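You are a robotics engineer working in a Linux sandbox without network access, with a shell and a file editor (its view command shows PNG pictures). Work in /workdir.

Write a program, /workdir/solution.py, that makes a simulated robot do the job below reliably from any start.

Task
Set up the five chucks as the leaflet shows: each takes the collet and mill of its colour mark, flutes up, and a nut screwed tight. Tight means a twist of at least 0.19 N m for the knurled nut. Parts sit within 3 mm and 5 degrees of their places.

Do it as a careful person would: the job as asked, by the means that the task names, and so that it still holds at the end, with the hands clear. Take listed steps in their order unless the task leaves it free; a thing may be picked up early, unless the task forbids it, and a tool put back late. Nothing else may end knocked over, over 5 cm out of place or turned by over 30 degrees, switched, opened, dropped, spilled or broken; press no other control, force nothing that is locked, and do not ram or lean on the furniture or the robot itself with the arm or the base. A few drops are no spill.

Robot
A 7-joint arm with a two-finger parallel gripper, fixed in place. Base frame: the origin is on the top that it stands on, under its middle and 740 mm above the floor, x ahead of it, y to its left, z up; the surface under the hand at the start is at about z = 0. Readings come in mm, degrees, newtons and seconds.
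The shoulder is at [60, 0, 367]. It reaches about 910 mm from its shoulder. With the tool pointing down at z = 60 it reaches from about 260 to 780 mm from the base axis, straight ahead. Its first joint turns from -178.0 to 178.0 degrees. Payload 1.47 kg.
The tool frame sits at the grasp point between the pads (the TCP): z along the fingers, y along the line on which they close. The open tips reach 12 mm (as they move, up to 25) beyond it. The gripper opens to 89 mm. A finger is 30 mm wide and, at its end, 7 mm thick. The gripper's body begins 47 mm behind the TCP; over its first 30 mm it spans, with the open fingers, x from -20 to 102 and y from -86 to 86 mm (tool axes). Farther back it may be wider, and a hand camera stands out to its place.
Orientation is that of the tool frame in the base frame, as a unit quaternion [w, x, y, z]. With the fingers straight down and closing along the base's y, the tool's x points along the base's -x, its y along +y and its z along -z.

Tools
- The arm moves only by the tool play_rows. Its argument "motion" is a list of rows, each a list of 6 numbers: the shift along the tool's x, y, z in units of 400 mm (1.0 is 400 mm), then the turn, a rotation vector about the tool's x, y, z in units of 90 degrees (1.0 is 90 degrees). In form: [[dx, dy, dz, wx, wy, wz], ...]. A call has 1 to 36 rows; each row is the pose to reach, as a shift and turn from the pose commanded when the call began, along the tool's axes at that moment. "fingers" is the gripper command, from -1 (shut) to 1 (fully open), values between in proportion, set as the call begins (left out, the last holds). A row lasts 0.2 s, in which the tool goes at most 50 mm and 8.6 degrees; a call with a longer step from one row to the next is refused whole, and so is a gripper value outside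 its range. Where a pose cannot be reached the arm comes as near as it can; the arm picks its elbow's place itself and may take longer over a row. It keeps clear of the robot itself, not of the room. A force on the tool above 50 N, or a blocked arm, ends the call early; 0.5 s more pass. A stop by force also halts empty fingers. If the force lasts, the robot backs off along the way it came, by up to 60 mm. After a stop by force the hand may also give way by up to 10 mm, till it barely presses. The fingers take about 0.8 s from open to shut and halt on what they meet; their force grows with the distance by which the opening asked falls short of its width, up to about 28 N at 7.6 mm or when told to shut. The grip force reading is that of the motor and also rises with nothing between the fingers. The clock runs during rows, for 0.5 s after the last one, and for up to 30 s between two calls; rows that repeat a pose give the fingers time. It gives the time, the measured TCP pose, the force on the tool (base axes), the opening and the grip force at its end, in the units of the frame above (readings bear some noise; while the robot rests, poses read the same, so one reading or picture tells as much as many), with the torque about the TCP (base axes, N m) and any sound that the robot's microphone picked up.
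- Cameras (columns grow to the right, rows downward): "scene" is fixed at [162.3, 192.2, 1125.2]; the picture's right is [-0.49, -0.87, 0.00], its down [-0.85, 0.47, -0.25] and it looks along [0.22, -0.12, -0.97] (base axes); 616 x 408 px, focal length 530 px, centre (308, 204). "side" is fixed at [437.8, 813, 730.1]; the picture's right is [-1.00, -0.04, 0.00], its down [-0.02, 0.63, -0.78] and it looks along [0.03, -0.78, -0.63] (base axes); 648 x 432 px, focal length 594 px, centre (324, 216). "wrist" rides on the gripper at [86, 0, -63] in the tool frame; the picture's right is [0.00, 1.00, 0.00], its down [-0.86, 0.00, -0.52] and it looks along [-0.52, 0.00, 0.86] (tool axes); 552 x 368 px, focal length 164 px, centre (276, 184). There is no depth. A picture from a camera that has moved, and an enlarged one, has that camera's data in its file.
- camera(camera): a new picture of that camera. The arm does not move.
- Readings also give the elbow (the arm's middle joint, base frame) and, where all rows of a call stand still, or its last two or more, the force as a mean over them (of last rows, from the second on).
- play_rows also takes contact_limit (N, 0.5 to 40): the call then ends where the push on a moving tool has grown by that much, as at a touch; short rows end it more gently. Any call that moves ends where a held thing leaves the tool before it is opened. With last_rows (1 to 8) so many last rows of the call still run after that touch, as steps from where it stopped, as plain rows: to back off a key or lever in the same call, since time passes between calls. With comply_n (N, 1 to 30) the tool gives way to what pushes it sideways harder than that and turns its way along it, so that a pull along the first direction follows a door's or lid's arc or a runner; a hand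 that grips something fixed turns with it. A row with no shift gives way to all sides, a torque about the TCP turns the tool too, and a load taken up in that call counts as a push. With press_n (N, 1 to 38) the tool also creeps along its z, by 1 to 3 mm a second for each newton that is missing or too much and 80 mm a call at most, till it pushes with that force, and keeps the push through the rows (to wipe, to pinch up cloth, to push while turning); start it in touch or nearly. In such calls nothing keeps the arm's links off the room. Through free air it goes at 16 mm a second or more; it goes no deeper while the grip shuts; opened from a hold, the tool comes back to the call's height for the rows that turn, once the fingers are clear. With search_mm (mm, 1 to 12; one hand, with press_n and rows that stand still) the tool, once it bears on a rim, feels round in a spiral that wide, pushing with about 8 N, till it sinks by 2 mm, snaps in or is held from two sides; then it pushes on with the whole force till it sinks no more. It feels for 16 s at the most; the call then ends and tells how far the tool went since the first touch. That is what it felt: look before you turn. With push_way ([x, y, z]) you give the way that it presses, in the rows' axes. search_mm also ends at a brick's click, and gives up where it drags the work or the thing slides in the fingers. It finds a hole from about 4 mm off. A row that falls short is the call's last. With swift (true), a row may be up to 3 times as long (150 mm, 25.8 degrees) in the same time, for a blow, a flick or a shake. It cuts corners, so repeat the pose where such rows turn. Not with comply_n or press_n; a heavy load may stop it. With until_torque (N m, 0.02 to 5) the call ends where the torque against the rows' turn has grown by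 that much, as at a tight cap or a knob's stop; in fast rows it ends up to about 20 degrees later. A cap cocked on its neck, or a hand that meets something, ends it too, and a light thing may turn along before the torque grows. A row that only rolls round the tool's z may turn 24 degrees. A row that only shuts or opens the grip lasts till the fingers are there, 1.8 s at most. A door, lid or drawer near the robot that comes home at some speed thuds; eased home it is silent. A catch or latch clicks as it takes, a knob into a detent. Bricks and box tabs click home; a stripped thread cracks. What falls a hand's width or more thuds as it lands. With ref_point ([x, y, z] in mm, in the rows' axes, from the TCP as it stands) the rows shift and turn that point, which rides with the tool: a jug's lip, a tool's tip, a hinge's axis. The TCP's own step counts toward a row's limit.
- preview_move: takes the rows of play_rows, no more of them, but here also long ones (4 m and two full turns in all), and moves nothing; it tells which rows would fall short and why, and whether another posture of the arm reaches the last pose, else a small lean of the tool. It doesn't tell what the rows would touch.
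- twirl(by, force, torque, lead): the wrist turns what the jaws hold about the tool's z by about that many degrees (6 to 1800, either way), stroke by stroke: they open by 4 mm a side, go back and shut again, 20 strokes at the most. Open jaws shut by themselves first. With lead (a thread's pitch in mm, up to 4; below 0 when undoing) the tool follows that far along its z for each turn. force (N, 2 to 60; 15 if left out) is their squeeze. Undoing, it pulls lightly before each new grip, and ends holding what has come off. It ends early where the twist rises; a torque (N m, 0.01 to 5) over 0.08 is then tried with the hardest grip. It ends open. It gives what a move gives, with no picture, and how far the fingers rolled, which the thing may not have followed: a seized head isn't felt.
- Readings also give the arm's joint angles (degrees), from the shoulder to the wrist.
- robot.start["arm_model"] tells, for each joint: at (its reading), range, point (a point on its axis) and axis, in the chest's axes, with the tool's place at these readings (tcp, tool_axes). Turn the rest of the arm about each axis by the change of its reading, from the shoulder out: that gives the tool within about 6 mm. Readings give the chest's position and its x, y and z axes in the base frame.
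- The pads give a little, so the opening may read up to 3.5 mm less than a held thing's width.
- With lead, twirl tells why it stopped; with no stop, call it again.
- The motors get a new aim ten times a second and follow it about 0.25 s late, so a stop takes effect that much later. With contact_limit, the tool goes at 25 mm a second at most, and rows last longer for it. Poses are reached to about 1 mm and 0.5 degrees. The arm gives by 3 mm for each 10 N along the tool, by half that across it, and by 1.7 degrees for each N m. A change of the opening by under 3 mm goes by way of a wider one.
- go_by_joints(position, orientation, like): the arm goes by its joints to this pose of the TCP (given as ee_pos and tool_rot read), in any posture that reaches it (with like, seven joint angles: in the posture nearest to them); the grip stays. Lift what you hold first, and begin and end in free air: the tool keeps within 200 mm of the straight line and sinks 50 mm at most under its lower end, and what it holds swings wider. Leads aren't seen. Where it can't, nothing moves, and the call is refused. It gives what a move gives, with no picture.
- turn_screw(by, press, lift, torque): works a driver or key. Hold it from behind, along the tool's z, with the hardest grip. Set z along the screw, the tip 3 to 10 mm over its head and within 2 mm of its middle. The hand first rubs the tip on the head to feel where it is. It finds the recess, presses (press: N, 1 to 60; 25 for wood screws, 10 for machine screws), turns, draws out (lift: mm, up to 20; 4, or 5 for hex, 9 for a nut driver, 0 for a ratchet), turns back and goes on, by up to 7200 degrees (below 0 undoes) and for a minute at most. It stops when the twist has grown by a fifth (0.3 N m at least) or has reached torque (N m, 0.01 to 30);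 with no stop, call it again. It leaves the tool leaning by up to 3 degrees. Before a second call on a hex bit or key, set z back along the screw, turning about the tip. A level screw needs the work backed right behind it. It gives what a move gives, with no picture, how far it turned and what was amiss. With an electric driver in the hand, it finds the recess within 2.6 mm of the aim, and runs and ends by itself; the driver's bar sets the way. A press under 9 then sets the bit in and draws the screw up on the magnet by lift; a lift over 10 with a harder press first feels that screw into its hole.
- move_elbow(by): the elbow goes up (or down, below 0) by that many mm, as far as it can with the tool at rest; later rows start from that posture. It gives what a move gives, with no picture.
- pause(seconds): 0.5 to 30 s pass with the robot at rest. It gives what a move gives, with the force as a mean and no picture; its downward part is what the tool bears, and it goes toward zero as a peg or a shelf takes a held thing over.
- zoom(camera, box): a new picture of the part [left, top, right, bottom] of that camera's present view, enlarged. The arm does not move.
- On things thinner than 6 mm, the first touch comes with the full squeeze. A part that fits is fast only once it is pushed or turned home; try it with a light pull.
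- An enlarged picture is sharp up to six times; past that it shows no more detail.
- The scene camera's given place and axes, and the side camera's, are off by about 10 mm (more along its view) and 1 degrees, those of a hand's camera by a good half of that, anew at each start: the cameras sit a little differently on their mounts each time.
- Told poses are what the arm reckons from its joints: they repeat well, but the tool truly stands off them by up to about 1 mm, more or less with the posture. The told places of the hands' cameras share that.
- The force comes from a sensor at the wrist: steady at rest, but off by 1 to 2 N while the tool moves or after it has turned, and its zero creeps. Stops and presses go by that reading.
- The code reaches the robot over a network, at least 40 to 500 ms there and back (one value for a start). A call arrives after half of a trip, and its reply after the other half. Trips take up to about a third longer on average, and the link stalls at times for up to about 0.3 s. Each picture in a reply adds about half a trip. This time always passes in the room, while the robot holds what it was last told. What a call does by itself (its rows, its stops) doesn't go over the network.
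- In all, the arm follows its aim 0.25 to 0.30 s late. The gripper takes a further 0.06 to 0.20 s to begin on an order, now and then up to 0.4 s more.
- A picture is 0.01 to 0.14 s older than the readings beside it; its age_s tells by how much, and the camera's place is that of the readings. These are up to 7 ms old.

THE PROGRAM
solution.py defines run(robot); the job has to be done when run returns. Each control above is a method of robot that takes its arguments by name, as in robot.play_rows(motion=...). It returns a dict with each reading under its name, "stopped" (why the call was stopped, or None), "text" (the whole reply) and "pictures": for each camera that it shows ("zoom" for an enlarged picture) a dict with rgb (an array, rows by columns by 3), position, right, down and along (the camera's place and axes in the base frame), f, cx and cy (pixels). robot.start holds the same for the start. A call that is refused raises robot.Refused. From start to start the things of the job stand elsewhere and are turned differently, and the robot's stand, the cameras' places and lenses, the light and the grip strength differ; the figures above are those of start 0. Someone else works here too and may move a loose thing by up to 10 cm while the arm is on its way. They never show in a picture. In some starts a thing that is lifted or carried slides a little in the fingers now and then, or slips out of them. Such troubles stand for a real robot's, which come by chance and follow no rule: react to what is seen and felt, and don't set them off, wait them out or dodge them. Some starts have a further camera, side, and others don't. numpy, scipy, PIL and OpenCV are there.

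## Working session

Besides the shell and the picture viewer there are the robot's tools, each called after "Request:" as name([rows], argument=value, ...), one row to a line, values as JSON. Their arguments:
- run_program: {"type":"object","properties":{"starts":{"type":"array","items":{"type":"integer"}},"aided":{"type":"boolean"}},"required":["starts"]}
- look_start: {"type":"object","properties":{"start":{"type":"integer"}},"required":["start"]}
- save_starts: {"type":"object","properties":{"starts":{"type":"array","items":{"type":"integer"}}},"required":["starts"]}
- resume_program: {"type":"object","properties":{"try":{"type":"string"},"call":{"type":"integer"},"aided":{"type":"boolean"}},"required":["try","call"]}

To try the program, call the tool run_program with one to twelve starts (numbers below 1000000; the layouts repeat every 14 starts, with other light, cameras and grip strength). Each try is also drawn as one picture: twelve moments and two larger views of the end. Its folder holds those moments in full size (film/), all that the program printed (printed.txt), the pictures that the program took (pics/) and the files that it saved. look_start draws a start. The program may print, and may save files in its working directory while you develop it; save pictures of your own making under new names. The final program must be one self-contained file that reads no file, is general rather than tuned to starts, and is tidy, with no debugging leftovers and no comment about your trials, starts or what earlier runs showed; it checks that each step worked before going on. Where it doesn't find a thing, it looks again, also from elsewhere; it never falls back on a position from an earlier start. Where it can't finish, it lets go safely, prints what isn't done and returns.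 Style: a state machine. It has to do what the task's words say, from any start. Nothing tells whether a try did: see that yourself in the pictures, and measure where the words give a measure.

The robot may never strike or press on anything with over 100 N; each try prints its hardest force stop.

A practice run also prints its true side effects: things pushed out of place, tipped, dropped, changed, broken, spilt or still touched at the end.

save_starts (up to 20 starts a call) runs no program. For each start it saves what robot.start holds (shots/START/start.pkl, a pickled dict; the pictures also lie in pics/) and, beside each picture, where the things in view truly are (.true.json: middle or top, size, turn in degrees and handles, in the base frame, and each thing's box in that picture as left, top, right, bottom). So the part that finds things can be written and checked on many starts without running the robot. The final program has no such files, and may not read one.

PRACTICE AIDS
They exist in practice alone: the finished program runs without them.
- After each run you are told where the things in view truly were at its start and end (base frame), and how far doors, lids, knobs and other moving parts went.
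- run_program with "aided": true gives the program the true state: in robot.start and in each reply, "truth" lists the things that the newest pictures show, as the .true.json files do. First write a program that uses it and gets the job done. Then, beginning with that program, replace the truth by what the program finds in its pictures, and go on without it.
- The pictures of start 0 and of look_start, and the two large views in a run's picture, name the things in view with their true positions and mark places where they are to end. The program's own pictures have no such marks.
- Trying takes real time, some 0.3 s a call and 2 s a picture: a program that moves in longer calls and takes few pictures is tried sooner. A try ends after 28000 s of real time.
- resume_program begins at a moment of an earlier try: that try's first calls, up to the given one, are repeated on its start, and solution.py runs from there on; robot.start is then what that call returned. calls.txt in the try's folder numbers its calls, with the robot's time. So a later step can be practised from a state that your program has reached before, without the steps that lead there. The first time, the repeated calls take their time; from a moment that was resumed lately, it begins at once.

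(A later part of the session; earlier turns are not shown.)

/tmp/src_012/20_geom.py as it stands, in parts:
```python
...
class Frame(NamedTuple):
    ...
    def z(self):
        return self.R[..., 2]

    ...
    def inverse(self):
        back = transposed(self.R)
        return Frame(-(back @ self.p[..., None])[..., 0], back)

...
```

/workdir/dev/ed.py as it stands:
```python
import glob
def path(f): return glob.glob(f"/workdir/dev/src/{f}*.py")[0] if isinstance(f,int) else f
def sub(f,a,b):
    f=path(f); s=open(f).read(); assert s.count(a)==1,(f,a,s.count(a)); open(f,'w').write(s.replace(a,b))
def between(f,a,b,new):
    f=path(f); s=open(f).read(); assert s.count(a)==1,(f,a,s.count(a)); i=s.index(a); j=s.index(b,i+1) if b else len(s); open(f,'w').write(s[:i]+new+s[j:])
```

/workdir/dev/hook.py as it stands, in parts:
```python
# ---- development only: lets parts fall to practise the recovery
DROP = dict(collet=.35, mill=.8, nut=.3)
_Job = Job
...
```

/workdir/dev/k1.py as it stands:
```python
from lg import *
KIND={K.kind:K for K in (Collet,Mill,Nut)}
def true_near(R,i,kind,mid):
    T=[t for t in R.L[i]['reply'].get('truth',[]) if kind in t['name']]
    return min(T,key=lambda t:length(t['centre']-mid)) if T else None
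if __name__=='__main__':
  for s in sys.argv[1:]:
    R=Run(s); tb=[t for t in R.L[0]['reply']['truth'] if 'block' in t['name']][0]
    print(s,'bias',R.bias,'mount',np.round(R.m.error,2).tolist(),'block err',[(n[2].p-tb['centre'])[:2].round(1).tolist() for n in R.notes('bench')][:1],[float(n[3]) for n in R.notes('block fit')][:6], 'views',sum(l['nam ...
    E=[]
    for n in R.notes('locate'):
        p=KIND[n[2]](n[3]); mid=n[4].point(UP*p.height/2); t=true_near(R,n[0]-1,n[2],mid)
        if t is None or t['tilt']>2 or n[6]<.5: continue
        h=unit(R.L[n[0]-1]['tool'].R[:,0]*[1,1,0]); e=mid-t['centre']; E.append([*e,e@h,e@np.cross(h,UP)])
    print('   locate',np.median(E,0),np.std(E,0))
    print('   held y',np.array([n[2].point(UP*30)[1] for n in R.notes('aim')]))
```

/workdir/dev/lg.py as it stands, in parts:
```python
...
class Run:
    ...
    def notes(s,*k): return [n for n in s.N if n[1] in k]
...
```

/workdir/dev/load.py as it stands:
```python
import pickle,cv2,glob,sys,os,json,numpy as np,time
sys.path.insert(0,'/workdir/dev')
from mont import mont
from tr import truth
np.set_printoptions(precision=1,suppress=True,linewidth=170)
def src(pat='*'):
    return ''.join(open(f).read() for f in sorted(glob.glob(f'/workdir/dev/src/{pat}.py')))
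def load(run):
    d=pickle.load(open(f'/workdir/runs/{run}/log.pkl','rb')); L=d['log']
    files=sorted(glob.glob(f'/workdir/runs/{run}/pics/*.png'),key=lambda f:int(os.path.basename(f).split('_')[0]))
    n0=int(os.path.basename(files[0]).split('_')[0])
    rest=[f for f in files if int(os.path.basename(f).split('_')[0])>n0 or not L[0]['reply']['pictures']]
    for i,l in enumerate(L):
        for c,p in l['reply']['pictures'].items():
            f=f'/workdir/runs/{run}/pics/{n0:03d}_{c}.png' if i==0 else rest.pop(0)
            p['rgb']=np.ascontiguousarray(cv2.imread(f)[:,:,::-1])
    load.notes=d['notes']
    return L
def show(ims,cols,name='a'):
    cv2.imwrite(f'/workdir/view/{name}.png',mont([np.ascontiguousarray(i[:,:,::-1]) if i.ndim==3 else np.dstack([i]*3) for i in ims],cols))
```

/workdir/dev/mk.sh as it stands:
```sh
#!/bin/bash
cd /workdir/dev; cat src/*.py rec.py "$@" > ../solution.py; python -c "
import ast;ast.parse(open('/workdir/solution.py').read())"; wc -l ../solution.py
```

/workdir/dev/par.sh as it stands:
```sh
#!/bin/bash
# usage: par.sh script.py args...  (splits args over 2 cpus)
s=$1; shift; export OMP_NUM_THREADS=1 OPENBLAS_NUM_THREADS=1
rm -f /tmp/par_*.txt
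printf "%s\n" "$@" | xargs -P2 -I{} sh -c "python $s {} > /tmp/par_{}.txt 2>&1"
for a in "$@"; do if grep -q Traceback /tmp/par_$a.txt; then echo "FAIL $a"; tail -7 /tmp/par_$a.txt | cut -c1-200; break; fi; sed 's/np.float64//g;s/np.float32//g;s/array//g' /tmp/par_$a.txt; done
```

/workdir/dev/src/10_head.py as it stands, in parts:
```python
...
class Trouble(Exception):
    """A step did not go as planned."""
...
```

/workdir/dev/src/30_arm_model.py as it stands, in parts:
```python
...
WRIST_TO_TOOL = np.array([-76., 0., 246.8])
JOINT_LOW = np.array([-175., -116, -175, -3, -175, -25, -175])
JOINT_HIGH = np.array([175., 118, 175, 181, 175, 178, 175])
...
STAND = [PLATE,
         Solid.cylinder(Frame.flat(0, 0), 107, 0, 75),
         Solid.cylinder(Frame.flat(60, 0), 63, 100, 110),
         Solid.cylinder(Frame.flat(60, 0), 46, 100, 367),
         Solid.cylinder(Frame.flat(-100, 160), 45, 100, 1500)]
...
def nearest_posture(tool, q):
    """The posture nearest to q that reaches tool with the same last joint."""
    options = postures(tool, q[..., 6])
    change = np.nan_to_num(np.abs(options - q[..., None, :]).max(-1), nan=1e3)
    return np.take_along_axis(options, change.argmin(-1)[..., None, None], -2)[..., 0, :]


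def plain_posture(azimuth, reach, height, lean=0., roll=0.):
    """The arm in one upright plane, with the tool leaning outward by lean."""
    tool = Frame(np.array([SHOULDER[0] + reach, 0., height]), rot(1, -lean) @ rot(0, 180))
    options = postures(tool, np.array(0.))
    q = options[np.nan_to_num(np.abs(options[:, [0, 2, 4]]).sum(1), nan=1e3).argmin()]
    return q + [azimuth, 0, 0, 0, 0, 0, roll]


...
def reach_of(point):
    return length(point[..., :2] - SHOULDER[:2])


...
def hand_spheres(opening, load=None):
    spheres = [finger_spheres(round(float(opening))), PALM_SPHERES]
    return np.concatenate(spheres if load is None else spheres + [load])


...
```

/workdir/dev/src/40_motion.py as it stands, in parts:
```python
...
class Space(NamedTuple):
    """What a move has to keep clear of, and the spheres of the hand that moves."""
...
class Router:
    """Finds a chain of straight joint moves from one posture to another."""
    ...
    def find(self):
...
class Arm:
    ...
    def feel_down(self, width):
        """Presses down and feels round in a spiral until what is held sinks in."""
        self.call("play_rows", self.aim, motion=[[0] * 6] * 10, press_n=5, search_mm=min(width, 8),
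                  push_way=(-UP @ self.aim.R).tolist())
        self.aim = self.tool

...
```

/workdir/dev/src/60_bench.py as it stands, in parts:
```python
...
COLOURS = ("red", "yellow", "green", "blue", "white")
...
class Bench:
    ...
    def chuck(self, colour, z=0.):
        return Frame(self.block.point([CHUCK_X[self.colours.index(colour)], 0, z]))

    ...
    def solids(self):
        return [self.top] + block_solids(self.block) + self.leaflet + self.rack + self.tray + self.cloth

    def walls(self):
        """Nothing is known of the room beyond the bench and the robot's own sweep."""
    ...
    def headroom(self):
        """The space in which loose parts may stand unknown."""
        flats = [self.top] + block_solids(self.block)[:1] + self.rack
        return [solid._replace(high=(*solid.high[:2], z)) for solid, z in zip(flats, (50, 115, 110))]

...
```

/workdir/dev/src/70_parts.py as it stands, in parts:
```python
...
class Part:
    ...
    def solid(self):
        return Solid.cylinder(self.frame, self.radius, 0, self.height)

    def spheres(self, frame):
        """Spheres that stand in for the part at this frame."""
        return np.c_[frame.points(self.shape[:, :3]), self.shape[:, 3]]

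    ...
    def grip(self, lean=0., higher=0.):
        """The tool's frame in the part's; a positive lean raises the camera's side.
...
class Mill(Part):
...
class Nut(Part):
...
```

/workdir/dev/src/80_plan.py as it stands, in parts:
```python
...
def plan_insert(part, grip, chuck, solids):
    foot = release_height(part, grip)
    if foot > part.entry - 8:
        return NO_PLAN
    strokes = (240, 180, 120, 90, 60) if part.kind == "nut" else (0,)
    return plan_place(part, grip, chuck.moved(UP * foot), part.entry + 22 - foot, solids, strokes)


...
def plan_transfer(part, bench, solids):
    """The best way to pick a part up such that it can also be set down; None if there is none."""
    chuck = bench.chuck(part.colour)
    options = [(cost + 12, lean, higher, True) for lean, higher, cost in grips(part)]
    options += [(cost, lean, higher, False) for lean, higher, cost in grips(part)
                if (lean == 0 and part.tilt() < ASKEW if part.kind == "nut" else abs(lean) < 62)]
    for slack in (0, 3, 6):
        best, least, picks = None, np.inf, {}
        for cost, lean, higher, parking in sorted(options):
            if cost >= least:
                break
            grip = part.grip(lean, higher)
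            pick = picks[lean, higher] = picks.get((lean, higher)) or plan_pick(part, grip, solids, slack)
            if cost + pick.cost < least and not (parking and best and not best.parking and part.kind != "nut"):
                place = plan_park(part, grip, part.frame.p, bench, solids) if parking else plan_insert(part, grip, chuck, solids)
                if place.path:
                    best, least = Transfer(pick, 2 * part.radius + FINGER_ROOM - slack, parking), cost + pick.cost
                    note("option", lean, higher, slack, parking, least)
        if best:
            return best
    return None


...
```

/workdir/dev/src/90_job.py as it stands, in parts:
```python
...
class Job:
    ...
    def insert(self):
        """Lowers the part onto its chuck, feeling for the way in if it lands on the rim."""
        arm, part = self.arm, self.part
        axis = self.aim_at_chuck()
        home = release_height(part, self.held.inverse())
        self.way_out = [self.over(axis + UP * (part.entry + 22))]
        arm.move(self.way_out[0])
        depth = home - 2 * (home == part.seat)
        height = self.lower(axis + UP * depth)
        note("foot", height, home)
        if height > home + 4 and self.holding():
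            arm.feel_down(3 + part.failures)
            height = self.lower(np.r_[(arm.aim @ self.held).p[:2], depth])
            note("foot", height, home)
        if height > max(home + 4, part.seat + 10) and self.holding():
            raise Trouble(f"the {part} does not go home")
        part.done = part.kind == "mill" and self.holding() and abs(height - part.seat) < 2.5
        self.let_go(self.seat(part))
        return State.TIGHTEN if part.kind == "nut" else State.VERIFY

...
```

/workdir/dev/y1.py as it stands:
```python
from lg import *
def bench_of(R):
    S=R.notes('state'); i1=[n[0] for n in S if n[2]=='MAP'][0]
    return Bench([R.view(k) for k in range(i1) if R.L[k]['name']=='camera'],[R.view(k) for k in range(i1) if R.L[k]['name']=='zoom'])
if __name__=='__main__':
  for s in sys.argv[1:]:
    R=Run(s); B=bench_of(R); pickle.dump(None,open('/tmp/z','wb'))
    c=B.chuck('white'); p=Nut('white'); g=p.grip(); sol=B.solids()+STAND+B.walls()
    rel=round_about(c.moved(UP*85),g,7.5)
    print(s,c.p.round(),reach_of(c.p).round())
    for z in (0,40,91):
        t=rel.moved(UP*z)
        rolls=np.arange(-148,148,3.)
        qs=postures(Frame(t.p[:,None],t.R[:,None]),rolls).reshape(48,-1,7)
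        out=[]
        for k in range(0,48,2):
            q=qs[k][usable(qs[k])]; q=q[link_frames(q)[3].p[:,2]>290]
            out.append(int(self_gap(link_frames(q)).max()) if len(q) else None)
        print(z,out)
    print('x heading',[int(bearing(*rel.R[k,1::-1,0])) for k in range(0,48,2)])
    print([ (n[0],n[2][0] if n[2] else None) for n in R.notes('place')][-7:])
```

```bash
cd /workdir/dev; python - <<'E'
from ed import *
sub(30,'-175, -25, -175]','-175, -60, -175]')
sub(80,'''    chuck = bench.chuck(part.colour)
    options''','''    chuck = bench.chuck(part.colour)
    if part.kind == "nut" and not plan_insert(part, Nut(part.colour).grip(), chuck, solids).path:
        raise Trouble(f"the hand cannot get at the {part.colour} chuck")
    options''')
E
cat > y3.py <<'E'
from y1 import *
s=sys.argv[1]; R=Run(s); B=bench_of(R)
col=min(COLOURS,key=lambda c:reach_of(B.chuck(c).p)); p=Nut(col); g=p.grip()
P=[]
for c in COLOURS:
    m=Mill(c); m.frame=B.chuck(c,62); P.append(m.solid())
sol=B.solids()+STAND+P
t0=time.time(); pl=plan_insert(p,g,B.chuck(col),sol+B.walls()); print(s,col,pl.cost,pl.stroke,pl.posture.round(),nearest_posture(pl.path[-1],pl.posture).round(),time.time()-t0)
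q0=plain_posture(-60,420,100)
t0=time.time(); st=Router(Space(sol,B.walls()+B.headroom(),hand_spheres(54,p.spheres(g.inverse()))),q0,pl.posture).find(); print(np.round(st),time.time()-t0)
E
./par.sh y3.py 013_121 013_123 012_117 012_113; python lg.py 013_122; python lg.py 013_124
```

```text
013_121 white 11.438227252964943 240 [  36.  -23.  -49.  154.  155.  -45. -127.] [  87.  -10. -104.  157.  153.  -23. -127.] 1.9816858768463135
[[ -60.   17.   -0.  139.   -0.   23.    0.]
 [ -60.    8.   -0.  136.   -0.   12.    0.]
 [  36.  -23.  -49.  154.  155.  -45. -127.]] 0.23984408378601074
013_123 white 10.63889845577097 240 [ -96.  -23.   51.  153. -154.  -45. -110.] [-147.  -11.  107.  156. -153.  -23. -110.] 1.6315784454345703
[[ -60.   17.   -0.  139.   -0.   23.    0.]
 [ -67.   -8.  -10.  152.  -98.  -23.  -55.]
 [ -96.  -23.   51.  153. -154.  -45. -110.]] 0.29516100883483887
012_117 red 10.790263436991646 240 [ -92.  -23.   51.  153. -154.  -45. -108.] [-143.  -11.  106.  156. -153.  -23. -108.] 1.546616554260254
[[ -60.   17.   -0.  139.   -0.   23.    0.]
 [ -65.   -8.  -10.  152.  -98.  -23.  -54.]
 [ -92.  -23.   51.  153. -154.  -45. -108.]] 0.2791018486022949
012_113 white 10.658565133478874 240 [  43.  -24.  -62.  150.  151.  -46. -122.] [  91.  -14. -114.  152.  149.  -25. -122.] 1.5326597690582275
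[[ -60.   17.   -0.  139.   -0.   23.    0.]
 [ -60.    8.   -0.  136.   -0.   12.    0.]
 [  43.  -24.  -62.  150.  151.  -46. -122.]] 0.28994035720825195
[210, 'trouble', 'INSERT', 'the mill of the green chuck does not go home']
[106, 'trouble', 'GRASP', 'the fingers did not close on the collet of the white chuck']
```

```bash
cd /workdir/dev; python lg.py 013_122 203 220 | cut -c1-260; python - <<'E'
from lg import *
R=Run('013_122')
for n in R.notes('held','aim','foot'):
    if 200<n[0]<222:
        print(n[:2],[ (x.p.round(1).tolist(),x.z.round(3).tolist()) if isinstance(x,Frame) else (round(x,2) if isinstance(x,float) else x) for x in n[2:]])
for i in range(195,222):
    for t in R.L[i]['reply'].get('truth',[]) or []:
        if 'green' in t['name'] and 'pic' in R.L[i]: print(i,t['name'],t.get('centre'),t.get('tilt'))
E
python lg.py 013_124 100 108 | cut -c1-260
```

```text
  # ['state', 'CARRY', 'mill of the green chuck']
203 go_by_joints {'like': [6.0, -24.6, 1.4, 163.1, 0.9, 41.6, -8.5]} ->  [343.5, 35.4, 202.4] F [0.2, 0.8, -2.3] o 15.6 [  7. -25.  -0. 163.   0.  41.  -8.]
204 zoom {'box': [97, 9, 455, 248]} -> 
  # ['state', 'INSERT', 'mill of the green chuck']
205 zoom {'box': [174, 148, 373, 281]} -> 
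206 play_rows {'m': (1, [1.3, -0.1, 0.0, -0.0, 0.0, 0.0])} ->  [344.9, 36.5, 202.7] F [0.4, 0.5, -2.2] o 15.6 [  7. -24.  -0. 163.   0.  41.  -8.]
207 play_rows {'contact_limit': 4, 'm': (2, [0.1, -0.0, 54.0, 0.0, -0.0, -0.0])} ->  [345.0, 36.5, 179.6] F [-0.2, -0.2, -1.8] o 15.6 [  7. -20.  -0. 164.   0.  36.  -8.] stopped in row 2: the force on the tool changed by as much as was asked; the commanded po
208 play_rows {'press_n': 5, 'search_mm': 3, 'push_way': [-0.001175181167840859, 0.002949492110525643, 0.9999949597100543], 'm': (10, [0, 0, 0, 0, 0, 0])} ->  [343.7, 36.3, 178.8] F [0.1, -1.7, 3.5] o 15.6 [  7. -20.   0. 165.   0.  35.  -6.] the tool went sin
209 play_rows {'contact_limit': 4, 'm': (1, [0.1, 0.2, 30.3, 0.3, -0.0, -0.0])} ->  [343.3, 36.7, 178.6] F [-0.3, -0.3, -1.7] o 15.6 [  7. -20.   0. 165.   0.  36.  -7.] stopped in row 1: the force on the tool changed by as much as was asked; the commanded pos
  # ['trouble', 'INSERT', 'the mill of the green chuck does not go home']
  # ['state', 'RECOVER', 'mill of the green chuck']
210 pause {'seconds': 0.5} ->  [343.5, 36.8, 179.0] F [-0.1, -0.2, -2.1] o 15.6 [  7. -20.   0. 165.   0.  36.  -8.]
211 play_rows {'m': (2, [1.4, 0.9, -23.9, -0.1, -0.0, -0.7])} ->  [345.0, 36.6, 203.0] F [-0.1, -0.3, -2.1] o 15.6 [  7. -24.   0. 163.   0.  42.  -8.]
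  # ['state', 'CARRY', 'mill of the green chuck']
212 go_by_joints {'like': [6.1, -24.2, 1.4, 162.8, 0.9, 41.5, 6.5]} ->  [344.9, 36.5, 202.5] F [-0.4, -0.2, -2.2] o 15.6 [  5. -24.   3. 163.   2.  42.   6.]
213 zoom {'box': [97, 9, 455, 248]} -> 
  # ['state', 'INSERT', 'mill of the green chuck']
214 zoom {'box': [174, 149, 375, 283]} -> 
215 play_rows {'m': (1, [0.2, 0.5, 0.0, -0.0, -0.0, 0.0])} ->  [345.6, 35.6, 202.9] F [-0.2, -0.3, -2.2] o 15.6 [  4. -24.   3. 163.   2.  42.   5.]
216 play_rows {'contact_limit': 4, 'm': (2, [0.1, -0.0, 54.0, 0.0, 0.0, -0.0])} ->  [345.3, 36.2, 179.0] F [-0.2, -0.1, -2.4] o 15.6 [  4. -20.   3. 164.   2.  36.   5.] stopped in row 2: the force on the tool changed by as much as was asked; the commanded pos
217 play_rows {'press_n': 5, 'search_mm': 4, 'push_way': [0.0031557473897859977, 0.0011938105424974528, 0.9999943080212009], 'm': (10, [0, 0, 0, 0, 0, 0])} ->  [341.4, 35.7, 138.7] F [0.5, 0.1, -1.4] o 15.6 [  5. -11.   3. 166.   3.  25.   5.] the tool went si
218 play_rows {'contact_limit': 4, 'm': (1, [-0.4, -0.6, 0.1, -0.4, 0.3, 0.0])} ->  [341.4, 36.0, 138.9] F [-0.4, 0.4, -2.4] o 15.6 [  4. -11.   3. 166.   2.  25.   6.]
219 play_rows {'fingers': -0.4144144144144144, 'm': (1, [0.0, 0.0, 0.0, 0.0, 0.0, 0.0])} ->  [341.6, 36.7, 138.4] F [-0.5, -0.1, -0.2] o 26.0 [  4. -11.   3. 166.   2.  25.   6.]
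[206, 'held'] ['mill', 'green', ([345.1, 36.8, 123.8], [-0.003, -0.003, 1.0]), ([343.7, 36.2, 123.8], [-0.003, -0.003, 1.0]), np.int64(0), np.float64(1.0), np.float64(0.84)]
[206, 'aim'] [([-0.9, 0.2, 79.3], [-0.002, 0.0, -1.0]), ([344.4, 36.5, 62.0], [0.0, 0.0, 1.0])]
[208, 'foot'] [np.float64(101.11), 62.0]
[210, 'foot'] [np.float64(100.11), 62.0]
[215, 'held'] ['mill', 'green', ([344.4, 36.9, 123.9], [-0.001, -0.001, 1.0]), ([343.7, 36.8, 123.9], [-0.001, -0.001, 1.0]), np.int64(0), np.float64(1.0), np.float64(0.84)]
[215, 'aim'] [([-1.6, 0.2, 79.3], [-0.002, 0.0, -1.0]), ([344.0, 36.2, 62.0], [0.0, -0.0, 1.0])]
[217, 'foot'] [np.float64(100.5), 62.0]
[219, 'foot'] [np.float64(60.32), 62.0]
196 green-topped collet [343.0, 36.0, 82.0] 0
196 green-banded mill [668.0, 223.0, 51.0] 0
204 green-topped collet [343.0, 36.0, 82.0] 0
204 green-banded mill [345.0, 36.0, 171.0] 1
205 green-topped collet [343.0, 36.0, 82.0] 0
205 green-banded mill [345.0, 36.0, 171.0] 1
213 green-topped collet [344.0, 36.0, 82.0] 0
213 green-banded mill [346.0, 36.0, 172.0] 3
214 green-topped collet [344.0, 36.0, 82.0] 0
214 green-banded mill [346.0, 36.0, 172.0] 3
100 go_by_joints {'like': [38.5, 44.0, 0.2, 86.4, -0.2, 49.6, -2.5]} ->  [551.0, 392.0, 131.9] F [-0.5, 0.4, -0.4] o 44.5 [38. 44.  1. 86. -1. 50. -2.]
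101 zoom {'box': [220, 133, 335, 210]} -> 
  # ['state', 'GRASP', 'collet of the white chuck']
102 play_rows {'m': (1, [-1.1, 1.8, 0.0, 0.0, -0.0, 0.0])} ->  [551.0, 390.3, 132.2] F [-0.3, 0.4, -0.6] o 44.5 [38. 44.  1. 87. -1. 50. -2.]
103 play_rows {'contact_limit': 5, 'm': (2, [0.0, 0.0, 60.0, 0.0, 0.0, 0.0])} ->  [551.4, 389.9, 71.9] F [0.1, 0.4, 0.3] o 44.5 [38. 50.  1. 86. -1. 44. -2.]
104 play_rows {'contact_limit': 5, 'm': (1, [0.0, -0.0, 20.0, 0.0, 0.0, 0.0])} ->  [552.0, 390.0, 52.3] F [0.1, -0.2, -0.1] o 44.5 [38. 53.  1. 85. -1. 42. -2.]
105 play_rows {'fingers': -1.0, 'm': (1, [0.0, 0.0, 0.0, 0.0, 0.0, 0.0])} ->  [551.8, 390.0, 52.1] F [0.1, -0.1, -0.2] o 0.0 [38. 53.  1. 85. -1. 42. -2.]
  # ['trouble', 'GRASP', 'the fingers did not close on the collet of the white chuck']
  # ['state', 'RECOVER', 'collet of the white chuck']
106 pause {'seconds': 0.5} ->  [551.8, 390.0, 52.2] F [0.1, -0.2, -0.2] o 0.0 [38. 53.  1. 85. -1. 42. -2.]
107 play_rows {'fingers': -0.05405405405405406, 'm': (1, [0.0, 0.0, 0.0, 0.0, 0.0, 0.0])} ->  [551.8, 390.0, 52.2] F [0.2, -0.1, -0.1] o 42.5 [38. 53.  1. 85. -1. 42. -2.]
```

```bash
cd /workdir/dev; python - <<'E'
from ed import *
sub(90,'feel_down(3 + part.failures)','feel_down(4 + part.failures)')
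sub('hook.py','collet=.35, mill=.8, nut=.3','collet=.25, mill=.45, nut=.4')
from lg import *
R=Run('013_124')
for i in range(99,118):
    for t in R.L[i]['reply'].get('truth',[]) or []:
        if 'white-t' in t['name'] and 'pic' in R.L[i]: print(i,t['name'],t.get('centre'),t.get('tilt'))
print([(n[0],n[2]) for n in R.notes('state') if 100<n[0]<170])
E
./mk.sh hook.py
```

```text
101 white-topped collet [551.0, 389.0, 20.0] 0
111 white-topped collet [490.0, 403.0, 20.0] 0
113 white-topped collet [490.0, 403.0, 20.0] 0
115 white-topped collet [490.0, 403.0, 20.0] 0
[(102, 'GRASP'), (106, 'RECOVER'), (110, 'RECHECK'), (116, 'CHOOSE'), (116, 'APPROACH'), (119, 'GRASP'), (125, 'CARRY'), (128, 'INSERT'), (133, 'VERIFY'), (135, 'CHOOSE'), (135, 'APPROACH'), (140, 'GRASP'), (146, 'CARRY'), (151, 'INSERT'), (156, 'VERIFY'), (158, 'CHOOSE'), (158, 'APPROACH'), (162, 'GRASP'), (168, 'CARRY')]
2296 ../solution.py
```

Request:
run_program(starts=[131,135,137,127,126,128], aided=true)

```text
start 131: the program ran to its end; ended at 2015 s after 979 calls; force stops 0; side effects: none; picture: runs/014_start131/film.png
truly, at the start (base frame, mm): chuck setting block middle [348.0, 27.0, 46.0], turned 46.0 degrees; red-topped collet middle [451.0, -46.0, 20.0], turned 95.0 degrees; red-banded mill middle [595.0, 285.0, 47.0], turned -131.0 degrees; yellow-topped collet middle [297.0, 215.0, 20.0], turned 16.0 degrees; yellow-banded mill middle [764.0, 137.0, 41.0], turned -131.0 degrees; green-topped collet middle [868.0, 123.0, 20.0], turned -83.0 degrees; green-banded mill middle [680.0, 211.0, 51.0], turned -131.0 degrees; blue-topped collet middle [460.0, 324.0, 20.0], turned 136.0 degrees; blue-banded mill middle [638.0, 248.0, 43.0], turned -131.0 degrees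; white-topped collet middle [627.0, 151.0, 25.0], turned -131.0 degrees; white-banded mill middle [722.0, 174.0, 48.0], turned -131.0 degrees; knurled nut middle [138.0, -152.0, 19.0], turned -135.0 degrees; knurled nut middle [111.0, -239.0, 19.0], turned -135.0 degrees; knurled nut middle [248.0, 156.0, 11.0], turned -56.0 degrees; knurled nut middle [135.0, -433.0, 11.0], turned 60.0 degrees; knurled nut middle [368.0, -410.0, 11.0], turned 120.0 degrees
truly, at the end (base frame, mm): chuck setting block middle [348.0, 27.0, 46.0], turned 46.0 degrees; red-topped collet middle [234.0, -91.0, 82.0], turned -74.0 degrees; red-banded mill middle [233.0, -92.0, 104.0], turned 44.0 degrees; yellow-topped collet middle [291.0, -32.0, 82.0], turned -44.0 degrees; yellow-banded mill middle [290.0, -32.0, 98.0], turned 167.0 degrees; green-topped collet middle [347.0, 27.0, 82.0], turned 24.0 degrees; green-banded mill middle [347.0, 27.0, 108.0], turned -152.0 degrees; blue-topped collet middle [405.0, 86.0, 82.0], turned 104.0 degrees; blue-banded mill middle [405.0, 86.0, 100.0], turned -146.0 degrees; white-topped collet middle [461.0, 145.0, 82.0], turned -136.0 degrees; white-banded mill middle [722.0, 174.0, 48.0], turned -131.0 degrees; knurled nut middle [138.0, -152.0, 19.0], turned -135.0 degrees; knurled nut middle [348.0, 27.0, 92.0], turned 106.0 degrees; knurled nut middle [405.0, 86.0, 92.0], turned 82.0 degrees; knurled nut middle [234.0, -91.0, 92.0], turned 31.0 degrees; knurled nut middle [291.0, -32.0, 91.0], turned -54.0 degrees
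carry: the collet of the white chuck has left the fingers (on purpose)
carry: the mill of the yellow chuck has left the fingers (on purpose)
carry: a move through free air ended early
carry: the nut of the yellow chuck has left the fingers (on purpose)
carry: the nut of the blue chuck has left the fingers (on purpose)
not done: the collet of the white chuck
not done: the mill of the white chuck
not done: the nut of the white chuck
calls 980 wall 3617 cpu 419

start 135: the program ran to its end; ended at 3546 s after 1797 calls; force stops 0; side effects: none; picture: runs/014_start135/film.png
truly, at the start (base frame, mm): chuck setting block middle [351.0, 28.0, 46.0], turned -136.0 degrees; red-topped collet middle [538.0, 44.0, 20.0], turned 82.0 degrees; red-banded mill middle [589.0, 302.0, 47.0], turned -135.0 degrees; yellow-topped collet middle [473.0, 327.0, 20.0], turned 86.0 degrees; yellow-banded mill middle [747.0, 144.0, 41.0], turned -135.0 degrees; green-topped collet middle [474.0, -21.0, 20.0], turned -48.0 degrees; green-banded mill middle [668.0, 223.0, 51.0], turned -135.0 degrees; blue-topped collet middle [770.0, 13.0, 20.0], turned 59.0 degrees; blue-banded mill middle [629.0, 262.0, 43.0], turned -135.0 degrees; white-topped collet middle [761.0, 225.0, 20.0], turned -23.0 degrees; white-banded mill middle [708.0, 183.0, 48.0], turned -135.0 degrees; knurled nut middle [138.0, -152.0, 19.0], turned -135.0 degrees; knurled nut middle [73.0, -395.0, 11.0], turned 41.0 degrees; knurled nut middle [198.0, -212.0, 19.0], turned -135.0 degrees; knurled nut middle [332.0, -158.0, 11.0], turned -117.0 degrees; knurled nut middle [329.0, -371.0, 11.0], turned -58.0 degrees
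truly, at the end (base frame, mm): chuck setting block middle [350.0, 28.0, 46.0], turned -136.0 degrees; red-topped collet middle [469.0, 142.0, 82.0], turned 100.0 degrees; red-banded mill middle [469.0, 142.0, 104.0], turned -120.0 degrees; yellow-topped collet middle [409.0, 85.0, 82.0], turned 86.0 degrees; yellow-banded mill middle [409.0, 85.0, 98.0], turned -24.0 degrees; green-topped collet middle [351.0, 28.0, 82.0], turned -64.0 degrees; green-banded mill middle [351.0, 29.0, 108.0], turned 140.0 degrees; blue-topped collet middle [292.0, -29.0, 82.0], turned 99.0 degrees; blue-banded mill middle [292.0, -28.0, 100.0], turned -162.0 degrees; white-topped collet middle [232.0, -85.0, 82.0], turned -141.0 degrees; white-banded mill middle [232.0, -85.0, 105.0], turned 38.0 degrees; knurled nut middle [350.0, 28.0, 92.0], turned 66.0 degrees; knurled nut middle [409.0, 85.0, 92.0], turned -67.0 degrees; knurled nut middle [233.0, -86.0, 92.0], turned -154.0 degrees; knurled nut middle [468.0, 142.0, 92.0], turned 28.0 degrees; knurled nut middle [291.0, -29.0, 91.0], turned -178.0 degrees
carry: the mill of the blue chuck has left the fingers (on purpose)
carry: the mill of the green chuck has left the fingers (on purpose)
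nudge: the hand cannot get round the mill of the green chuck
carry: the mill of the yellow chuck has left the fingers (on purpose)
carry: the nut of the green chuck has left the fingers (on purpose)
grasp: the fingers did not close on the nut of the green chuck
carry: the nut of the yellow chuck has left the fingers
park: the nut of the white chuck has left the fingers (on purpose)
grasp: the hand met something on its way to the nut of the white chuck
grasp: the hand met something on its way to the nut of the green chuck
grasp: the hand met something on its way to the nut of the green chuck
grasp: the hand met something on its way to the nut of the green chuck
grasp: the hand met something on its way to the nut of the green chuck
grasp: the hand met something on its way to the nut of the green chuck
grasp: the hand met something on its way to the nut of the green chuck
calls 1798 wall 6261 cpu 540

start 137: the program ran to its end; ended at 1817 s after 895 calls; force stops 0; side effects: none; picture: runs/014_start137/film.png
truly, at the start (base frame, mm): chuck setting block middle [337.0, 21.0, 46.0], turned -132.0 degrees; red-topped collet middle [529.0, 61.0, 20.0], turned 149.0 degrees; red-banded mill middle [589.0, 302.0, 47.0], turned -135.0 degrees; yellow-topped collet middle [789.0, 255.0, 20.0], turned -156.0 degrees; yellow-banded mill middle [747.0, 144.0, 41.0], turned -135.0 degrees; green-topped collet middle [414.0, -59.0, 20.0], turned 52.0 degrees; green-banded mill middle [668.0, 223.0, 51.0], turned -135.0 degrees; blue-topped collet middle [324.0, 196.0, 20.0], turned 75.0 degrees; blue-banded mill middle [629.0, 262.0, 43.0], turned -135.0 degrees; white-topped collet middle [415.0, 285.0, 20.0], turned -153.0 degrees; white-banded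 mill middle [708.0, 183.0, 48.0], turned -135.0 degrees; knurled nut middle [138.0, -152.0, 19.0], turned -135.0 degrees; knurled nut middle [353.0, -381.0, 11.0], turned 17.0 degrees; knurled nut middle [361.0, -140.0, 11.0], turned 75.0 degrees; knurled nut middle [205.0, -451.0, 11.0], turned -1.0 degrees; knurled nut middle [219.0, -302.0, 19.0], turned 167.0 degrees
truly, at the end (base frame, mm): chuck setting block middle [337.0, 21.0, 46.0], turned -132.0 degrees; red-topped collet middle [446.0, 143.0, 82.0], turned 149.0 degrees; red-banded mill middle [446.0, 143.0, 104.0], turned -173.0 degrees; yellow-topped collet middle [392.0, 83.0, 82.0], turned 165.0 degrees; yellow-banded mill middle [392.0, 83.0, 98.0], turned -120.0 degrees; green-topped collet middle [338.0, 21.0, 82.0], turned 59.0 degrees; green-banded mill middle [338.0, 21.0, 108.0], turned 30.0 degrees; blue-topped collet middle [283.0, -40.0, 82.0], turned 138.0 degrees; blue-banded mill middle [283.0, -39.0, 100.0], turned -75.0 degrees; white-topped collet middle [228.0, -101.0, 82.0], turned 97.0 degrees; white-banded mill middle [228.0, -101.0, 105.0], turned 67.0 degrees; knurled nut middle [228.0, -102.0, 91.0], turned -101.0 degrees; knurled nut middle [392.0, 82.0, 92.0], turned -115.0 degrees; knurled nut middle [337.0, 21.0, 92.0], turned -142.0 degrees; knurled nut middle [446.0, 144.0, 92.0], turned -158.0 degrees; knurled nut middle [283.0, -40.0, 92.0], turned 22.0 degrees
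grasp: the fingers did not close on the collet of the white chuck
carry: the collet of the yellow chuck has left the fingers (on purpose)
carry: the mill of the green chuck has left the fingers (on purpose)
nudge: the hand cannot get round the mill of the green chuck
carry: the mill of the white chuck has left the fingers (on purpose)
nudge: the hand cannot get round the mill of the white chuck
carry: the mill of the yellow chuck has left the fingers (on purpose)
nudge: the hand cannot get round the mill of the white chuck
nudge: the hand cannot get round the mill of the white chuck
nudge: the hand cannot get round the mill of the white chuck
carry: the nut of the blue chuck has left the fingers (on purpose)
calls 896 wall 3483 cpu 282

start 127: the program did not end by itself; ended at 388 s after 213 calls; force stops 0; side effects: none; picture: runs/014_start127/film.png
truly, at the start (base frame, mm): chuck setting block middle [359.0, -2.0, 46.0], turned -136.0 degrees; red-topped collet middle [519.0, 6.0, 20.0], turned 179.0 degrees; red-banded mill middle [589.0, 302.0, 47.0], turned -135.0 degrees; yellow-topped collet middle [578.0, 65.0, 20.0], turned -160.0 degrees; yellow-banded mill middle [747.0, 144.0, 41.0], turned -135.0 degrees; green-topped collet middle [291.0, 75.0, 20.0], turned 166.0 degrees; green-banded mill middle [668.0, 223.0, 51.0], turned -135.0 degrees; blue-topped collet middle [831.0, 108.0, 20.0], turned 60.0 degrees; blue-banded mill middle [629.0, 262.0, 43.0], turned -135.0 degrees; white-topped collet middle [414.0, 292.0, 20.0], turned 83.0 degrees; white-banded mill middle [708.0, 183.0, 48.0], turned -135.0 degrees; knurled nut middle [138.0, -152.0, 19.0], turned -135.0 degrees; knurled nut middle [111.0, -239.0,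 19.0], turned -135.0 degrees; knurled nut middle [305.0, -278.0, 16.0], turned 45.0 degrees; knurled nut middle [48.0, -369.0, 11.0], turned 54.0 degrees; knurled nut middle [363.0, -396.0, 11.0], turned 116.0 degrees
truly, at the end (base frame, mm): chuck setting block middle [359.0, -2.0, 46.0], turned -136.0 degrees; red-topped collet middle [477.0, 113.0, 82.0], turned 172.0 degrees; red-banded mill middle [589.0, 302.0, 47.0], turned -135.0 degrees; yellow-topped collet middle [419.0, 56.0, 82.0], turned -136.0 degrees; yellow-banded mill middle [747.0, 144.0, 41.0], turned -135.0 degrees; green-topped collet middle [340.0, 163.0, 20.0], turned 166.0 degrees; green-banded mill middle [668.0, 223.0, 51.0], turned -135.0 degrees; blue-topped collet middle [831.0, 108.0, 20.0], turned 60.0 degrees; blue-banded mill middle [629.0, 262.0, 43.0], turned -135.0 degrees; white-topped collet middle [243.0, -116.0, 82.0], turned -142.0 degrees; white-banded mill middle [708.0, 183.0, 48.0], turned -135.0 degrees; knurled nut middle [138.0, -152.0, 19.0], turned -135.0 degrees; knurled nut middle [111.0, -239.0, 19.0], turned -135.0 degrees; knurled nut middle [305.0, -278.0, 16.0], turned 45.0 degrees; knurled nut middle [48.0, -369.0, 11.0], turned 54.0 degrees; knurled nut middle [363.0, -396.0, 11.0], turned 116.0 degrees
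grasp: the fingers did not close on the collet of the green chuck

start 126: the program ran to its end; ended at 1424 s after 727 calls; force stops 0; side effects: none; picture: runs/014_start126/film.png
truly, at the start (base frame, mm): chuck setting block middle [373.0, 6.0, 46.0], turned -133.0 degrees; red-topped collet middle [571.0, 28.0, 20.0], turned 145.0 degrees; red-banded mill middle [589.0, 302.0, 47.0], turned -135.0 degrees; yellow-topped collet middle [457.0, 303.0, 20.0], turned 76.0 degrees; yellow-banded mill middle [747.0, 144.0, 41.0], turned -135.0 degrees; green-topped collet middle [794.0, 211.0, 20.0], turned -36.0 degrees; green-banded mill middle [668.0, 223.0, 51.0], turned -135.0 degrees; blue-topped collet middle [790.0, -38.0, 20.0], turned -59.0 degrees; blue-banded mill middle [629.0, 262.0, 43.0], turned -135.0 degrees; white-topped collet middle [612.0, 166.0, 25.0], turned -135.0 degrees; white-banded mill middle [708.0, 183.0, 48.0], turned -135.0 degrees; knurled nut middle [168.0, 32.0, 11.0], turned -116.0 degrees; knurled nut middle [109.0, -218.0, 19.0], turned -135.0 degrees; knurled nut middle [195.0, -190.0, 19.0], turned -135.0 degrees; knurled nut middle [110.0, -354.0, 11.0], turned 79.0 degrees; knurled nut middle [377.0, -386.0, 11.0], turned -98.0 degrees
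truly, at the end (base frame, mm): chuck setting block middle [373.0, 6.0, 46.0], turned -133.0 degrees; red-topped collet middle [486.0, 126.0, 82.0], turned -150.0 degrees; red-banded mill middle [486.0, 125.0, 104.0], turned -136.0 degrees; yellow-topped collet middle [429.0, 66.0, 82.0], turned 50.0 degrees; yellow-banded mill middle [429.0, 66.0, 98.0], turned -99.0 degrees; green-topped collet middle [374.0, 6.0, 82.0], turned 7.0 degrees; green-banded mill middle [374.0, 6.0, 108.0], turned -143.0 degrees; blue-topped collet middle [317.0, -53.0, 82.0], turned -168.0 degrees; blue-banded mill middle [317.0, -53.0, 100.0], turned -177.0 degrees; white-topped collet middle [261.0, -114.0, 82.0], turned 108.0 degrees; white-banded mill middle [261.0, -114.0, 105.0], turned -125.0 degrees; knurled nut middle [168.0, 32.0, 11.0], turned -116.0 degrees; knurled nut middle [109.0, -218.0, 19.0], turned -135.0 degrees; knurled nut middle [195.0, -190.0, 19.0], turned -135.0 degrees; knurled nut middle [322.0, -55.0, 99.0], turned -61.0 degrees; knurled nut middle [429.0, 66.0, 92.0], turned 96.0 degrees
e chuck has left the fingers (on purpose)
carry: the mill of the yellow chuck has left the fingers (on purpose)
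approach: the mill of the yellow chuck is not where it was
carry: the nut of the yellow chuck has left the fingers (on purpose)
insert: the nut of the blue chuck does not go home
carry: the nut of the blue chuck cannot be set down as it is held
carry: the nut of the blue chuck cannot be set down as it is held
park: the nut of the blue chuck cannot be set down as it is held
carry: the nut of the blue chuck cannot be set down as it is held
carry: the nut of the blue chuck cannot be set down as it is held
park: the nut of the blue chuck cannot be set down as it is held
carry: the nut of the blue chuck cannot be set down as it is held
carry: the nut of the blue chuck cannot be set down as it is held
park: the nut of the blue chuck cannot be set down as it is held
carry: the nut of the blue chuck cannot be set down as it is held
carry: the nut of the blue chuck cannot be set down as it is held
park: the nut of the blue chuck cannot be set down as it is held
carry: the nut of the blue chuck cannot be set down as it is held
carry: the nut of the blue chuck cannot be set down as it is held
park: the nut of the blue chuck cannot be set down as it is held
carry: the nut of the blue chuck cannot be set down as it is held
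carry: the nut of the blue chuck cannot be set down as it is held
park: the nut of the blue chuck cannot be set down as it is held
carry: the nut of the blue chuck cannot be set down as it is held
carry: the nut of the blue chuck cannot be set down as it is held
park: the nut of the blue chuck cannot be set down as it is held
carry: the nut of the blue chuck cannot be set down as it is held
carry: the nut of the blue chuck cannot be set down as it is held
park: the nut of the blue chuck cannot be set down as it is held
carry: the nut of the blue chuck cannot be set down as it is held
carry: the nut of the blue chuck cannot be set down as it is held
park: the nut of the blue chuck cannot be set down as it is held
carry: the nut of the blue chuck cannot be set down as it is held
carry: the nut of the blue chuck cannot be set down as it is held
park: the nut of the blue chuck cannot be set down as it is held
carry: the nut of the blue chuck cannot be set down as it is held
not done: the nut of the red chuck
not done: the nut of the green chuck
not done: the nut of the blue chuck
not done: the nut of the white chuck
calls 728 wall 2749 cpu 268

start 128: the program ran to its end; ended at 1064 s after 572 calls; force stops 0; side effects: none; picture: runs/014_start128/film.png
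truly, at the start (base frame, mm): chuck setting block middle [370.0, -245.0, 46.0], turned 180.0 degrees; red-topped collet middle [501.0, -361.0, 20.0], turned 147.0 degrees; red-banded mill middle [716.0, -217.0, 47.0], turned -173.0 degrees; yellow-topped collet middle [430.0, -351.0, 20.0], turned -168.0 degrees; yellow-banded mill middle [745.0, -439.0, 41.0], turned -173.0 degrees; green-topped collet middle [507.0, -78.0, 20.0], turned -119.0 degrees; green-banded mill middle [731.0, -328.0, 51.0], turned -173.0 degrees; blue-topped collet middle [514.0, -139.0, 20.0], turned -168.0 degrees; blue-banded mill middle [724.0, -272.0, 43.0], turned -173.0 degrees; white-topped collet middle [731.0, -81.0, 20.0], turned -127.0 degrees; white-banded mill middle [738.0, -383.0, 48.0], turned -173.0 degrees; knurled nut middle [266.0, -112.0, 11.0], turned 71.0 degrees; knurled nut middle [10.0, -248.0, 19.0], turned 180.0 degrees; knurled nut middle [109.0, -247.0, 19.0], turned 166.0 degrees; knurled nut middle [-102.0, -290.0, 11.0], turned -79.0 degrees; knurled nut middle [87.0, -429.0, 15.0], turned -157.0 degrees
truly, at the end (base frame, mm): chuck setting block middle [370.0, -245.0, 46.0], turned 180.0 degrees; red-topped collet middle [534.0, -245.0, 82.0], turned 165.0 degrees; red-banded mill middle [535.0, -245.0, 104.0], turned 164.0 degrees; yellow-topped collet middle [451.0, -245.0, 82.0], turned -159.0 degrees; yellow-banded mill middle [451.0, -245.0, 98.0], turned 67.0 degrees; green-topped collet middle [369.0, -245.0, 82.0], turned -94.0 degrees; green-banded mill middle [433.0, -357.0, 8.0], turned 162.0 degrees; blue-topped collet middle [288.0, -246.0, 82.0], turned -150.0 degrees; blue-banded mill middle [288.0, -246.0, 100.0], turned -160.0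 degrees; white-topped collet middle [206.0, -245.0, 82.0], turned -180.0 degrees; white-banded mill middle [206.0, -245.0, 105.0], turned -110.0 degrees; knurled nut middle [534.0, -245.0, 92.0], turned 112.0 degrees; knurled nut middle [288.0, -245.0, 92.0], turned -47.0 degrees; knurled nut middle [206.0, -245.0, 92.0], turned -67.0 degrees; knurled nut middle [370.0, -245.0, 92.0], turned 133.0 degrees; knurled nut middle [452.0, -245.0, 92.0], turned -20.0 degrees
carry: the collet of the yellow chuck has left the fingers (on purpose)
carry: the mill of the yellow chuck has left the fingers (on purpose)
approach: the nut of the yellow chuck rests otherwise than was thought
carry: the nut of the green chuck has left the fingers
carry: a move by the joints ended early
calls 573 wall 2600 cpu 193
```

```bash
cd /workdir; ls runs/014_start127 | head; cat runs/014_start127/printed.txt | tail -5; tail -12 runs/014_start127/calls.txt | cut -c1-200; ls runs/014_start127/pics | tail -3; cat dev/rec.py; cat dev/d1.py
```

```text
calls.txt
film
film.png
pics
printed.txt
solution.py
grasp: the fingers did not close on the collet of the green chuck
201 374.2 s go_by_joints
202 374.4 s zoom
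203 376.9 s go_by_joints
204 377.1 s zoom
205 378.6 s go_by_joints
206 378.8 s zoom
207 383.6 s go_by_joints
208 383.7 s zoom
209 385.5 s go_by_joints
210 385.7 s zoom
211 387.6 s go_by_joints
212 387.7 s zoom
242_zoom.png
244_zoom.json
244_zoom.png


# ---- development only: recorder
import pickle as _pickle, time as _time, traceback as _tb
_run = run
LOG = []
class _Rec:
    def __init__(s, robot):
        s._r = robot; s.start = robot.start; s.Refused = robot.Refused
        s._add('start', {}, robot.start)
    def _add(s, name, kw, r):
        d = {k: v for k, v in r.items() if k != 'pictures'}
        d['pictures'] = {c: {k: v for k, v in p.items() if k != 'rgb'} for c, p in r.get('pictures', {}).items()}
        d['text'] = '\n'.join(l for l in d.get('text', '').split('\n') if not l.startswith('truth'))
        LOG.append(dict(name=name, kw=kw, reply=d, wall=_time.time(), cpu=_time.process_time(),
                        stack=[f.name for f in _tb.extract_stack()[-9:-2]]))
    def __getattr__(s, name):
        def f(**kw):
            try: r = getattr(s._r, name)(**kw)
            except s._r.Refused as e:
                s._add(name, kw, dict(refused=str(e))); raise
            s._add(name, kw, r); return r
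        return f
def _plain(x):
    if isinstance(x, Frame): return dict(F=(x.p, x.R))
    if isinstance(x, (tuple, list)): return [_plain(y) for y in x]
    return x
def run(robot):
    np.set_printoptions(precision=1, suppress=True, linewidth=170)
    try: _run(_Rec(robot))
    finally:
        _pickle.dump(dict(log=LOG, notes=_plain(NOTES)), open('log.pkl', 'wb'))
        print('calls', len(LOG), 'wall', round(LOG[-1]['wall'] - LOG[0]['wall']), 'cpu', round(LOG[-1]['cpu'] - LOG[0]['cpu']))
from k1 import *
def tframe(t,p):
    return t
def landings(R):
    out=[]
    ev=[n for n in R.notes('trouble') if 'left the fingers' in n[3] or 'ended early' in n[3]]
    for n in ev:
        st=[m for m in R.notes('state') if m[0]<=n[0] and m[2] in('CARRY','PARK','GRASP','INSERT')][-1]; w=st[3].split(); kind,col=w[0],w[3]
        f=[m for m in R.notes('found') if m[0]>n[0]]
        nxt=[m for m in R.notes('state') if m[0]>n[0] and m[2]=='CHOOSE']
        if not nxt or not f: continue
        f=([m for m in f if m[0]<=nxt[0][0]] or f[:1])[-1]
        T={}
        for i in range(n[0]+1,f[0]):
            for t in R.L[i]['reply'].get('truth',[]):
                if R.L[i]['reply']['pictures']: T[(t['name'],)+(tuple(np.round(np.array(t['centre'])/15)) if 'nut' in t['name'] else ())]=t
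        fr=[x[2] for x in f[2] if x[0]==kind and x[1]==col][0]
        c=[t for t in T.values() if kind in t['name'] and (kind=='nut' or col in t['name'].split('-')[0])]
        if kind=='nut' and fr: c=[min(c,key=lambda t:length(fr.p-t['centre']))]
        out.append(dict(i=n[0],j=f[0],kind=kind,col=col,t=c[0] if c else None,fr=fr,real='purpose' not in n[3],T=list(T.values()),tool=R.L[n[0]-1]['tool']))
    return out
if __name__=='__main__':
  for s in sys.argv[1:]:
    R=Run(s)
    for d in landings(R):
        p=KIND[d['kind']](d['col']); t=d['t']; fr=d['fr']
        print(s[-3:],d['i'],'R' if d['real'] else ' ',d['kind'],d['col'],'from z%d'%d['tool'].p[2],t and (np.round(t['centre']).astype(int).tolist(),t['tilt']),'| err',fr and t and (fr.point(UP*p.height/2)-t['centre']).round(1).tolist(),fr and round(angle_between(fr.z,UP)))
    if s==sys.argv[1]: print(t)
```

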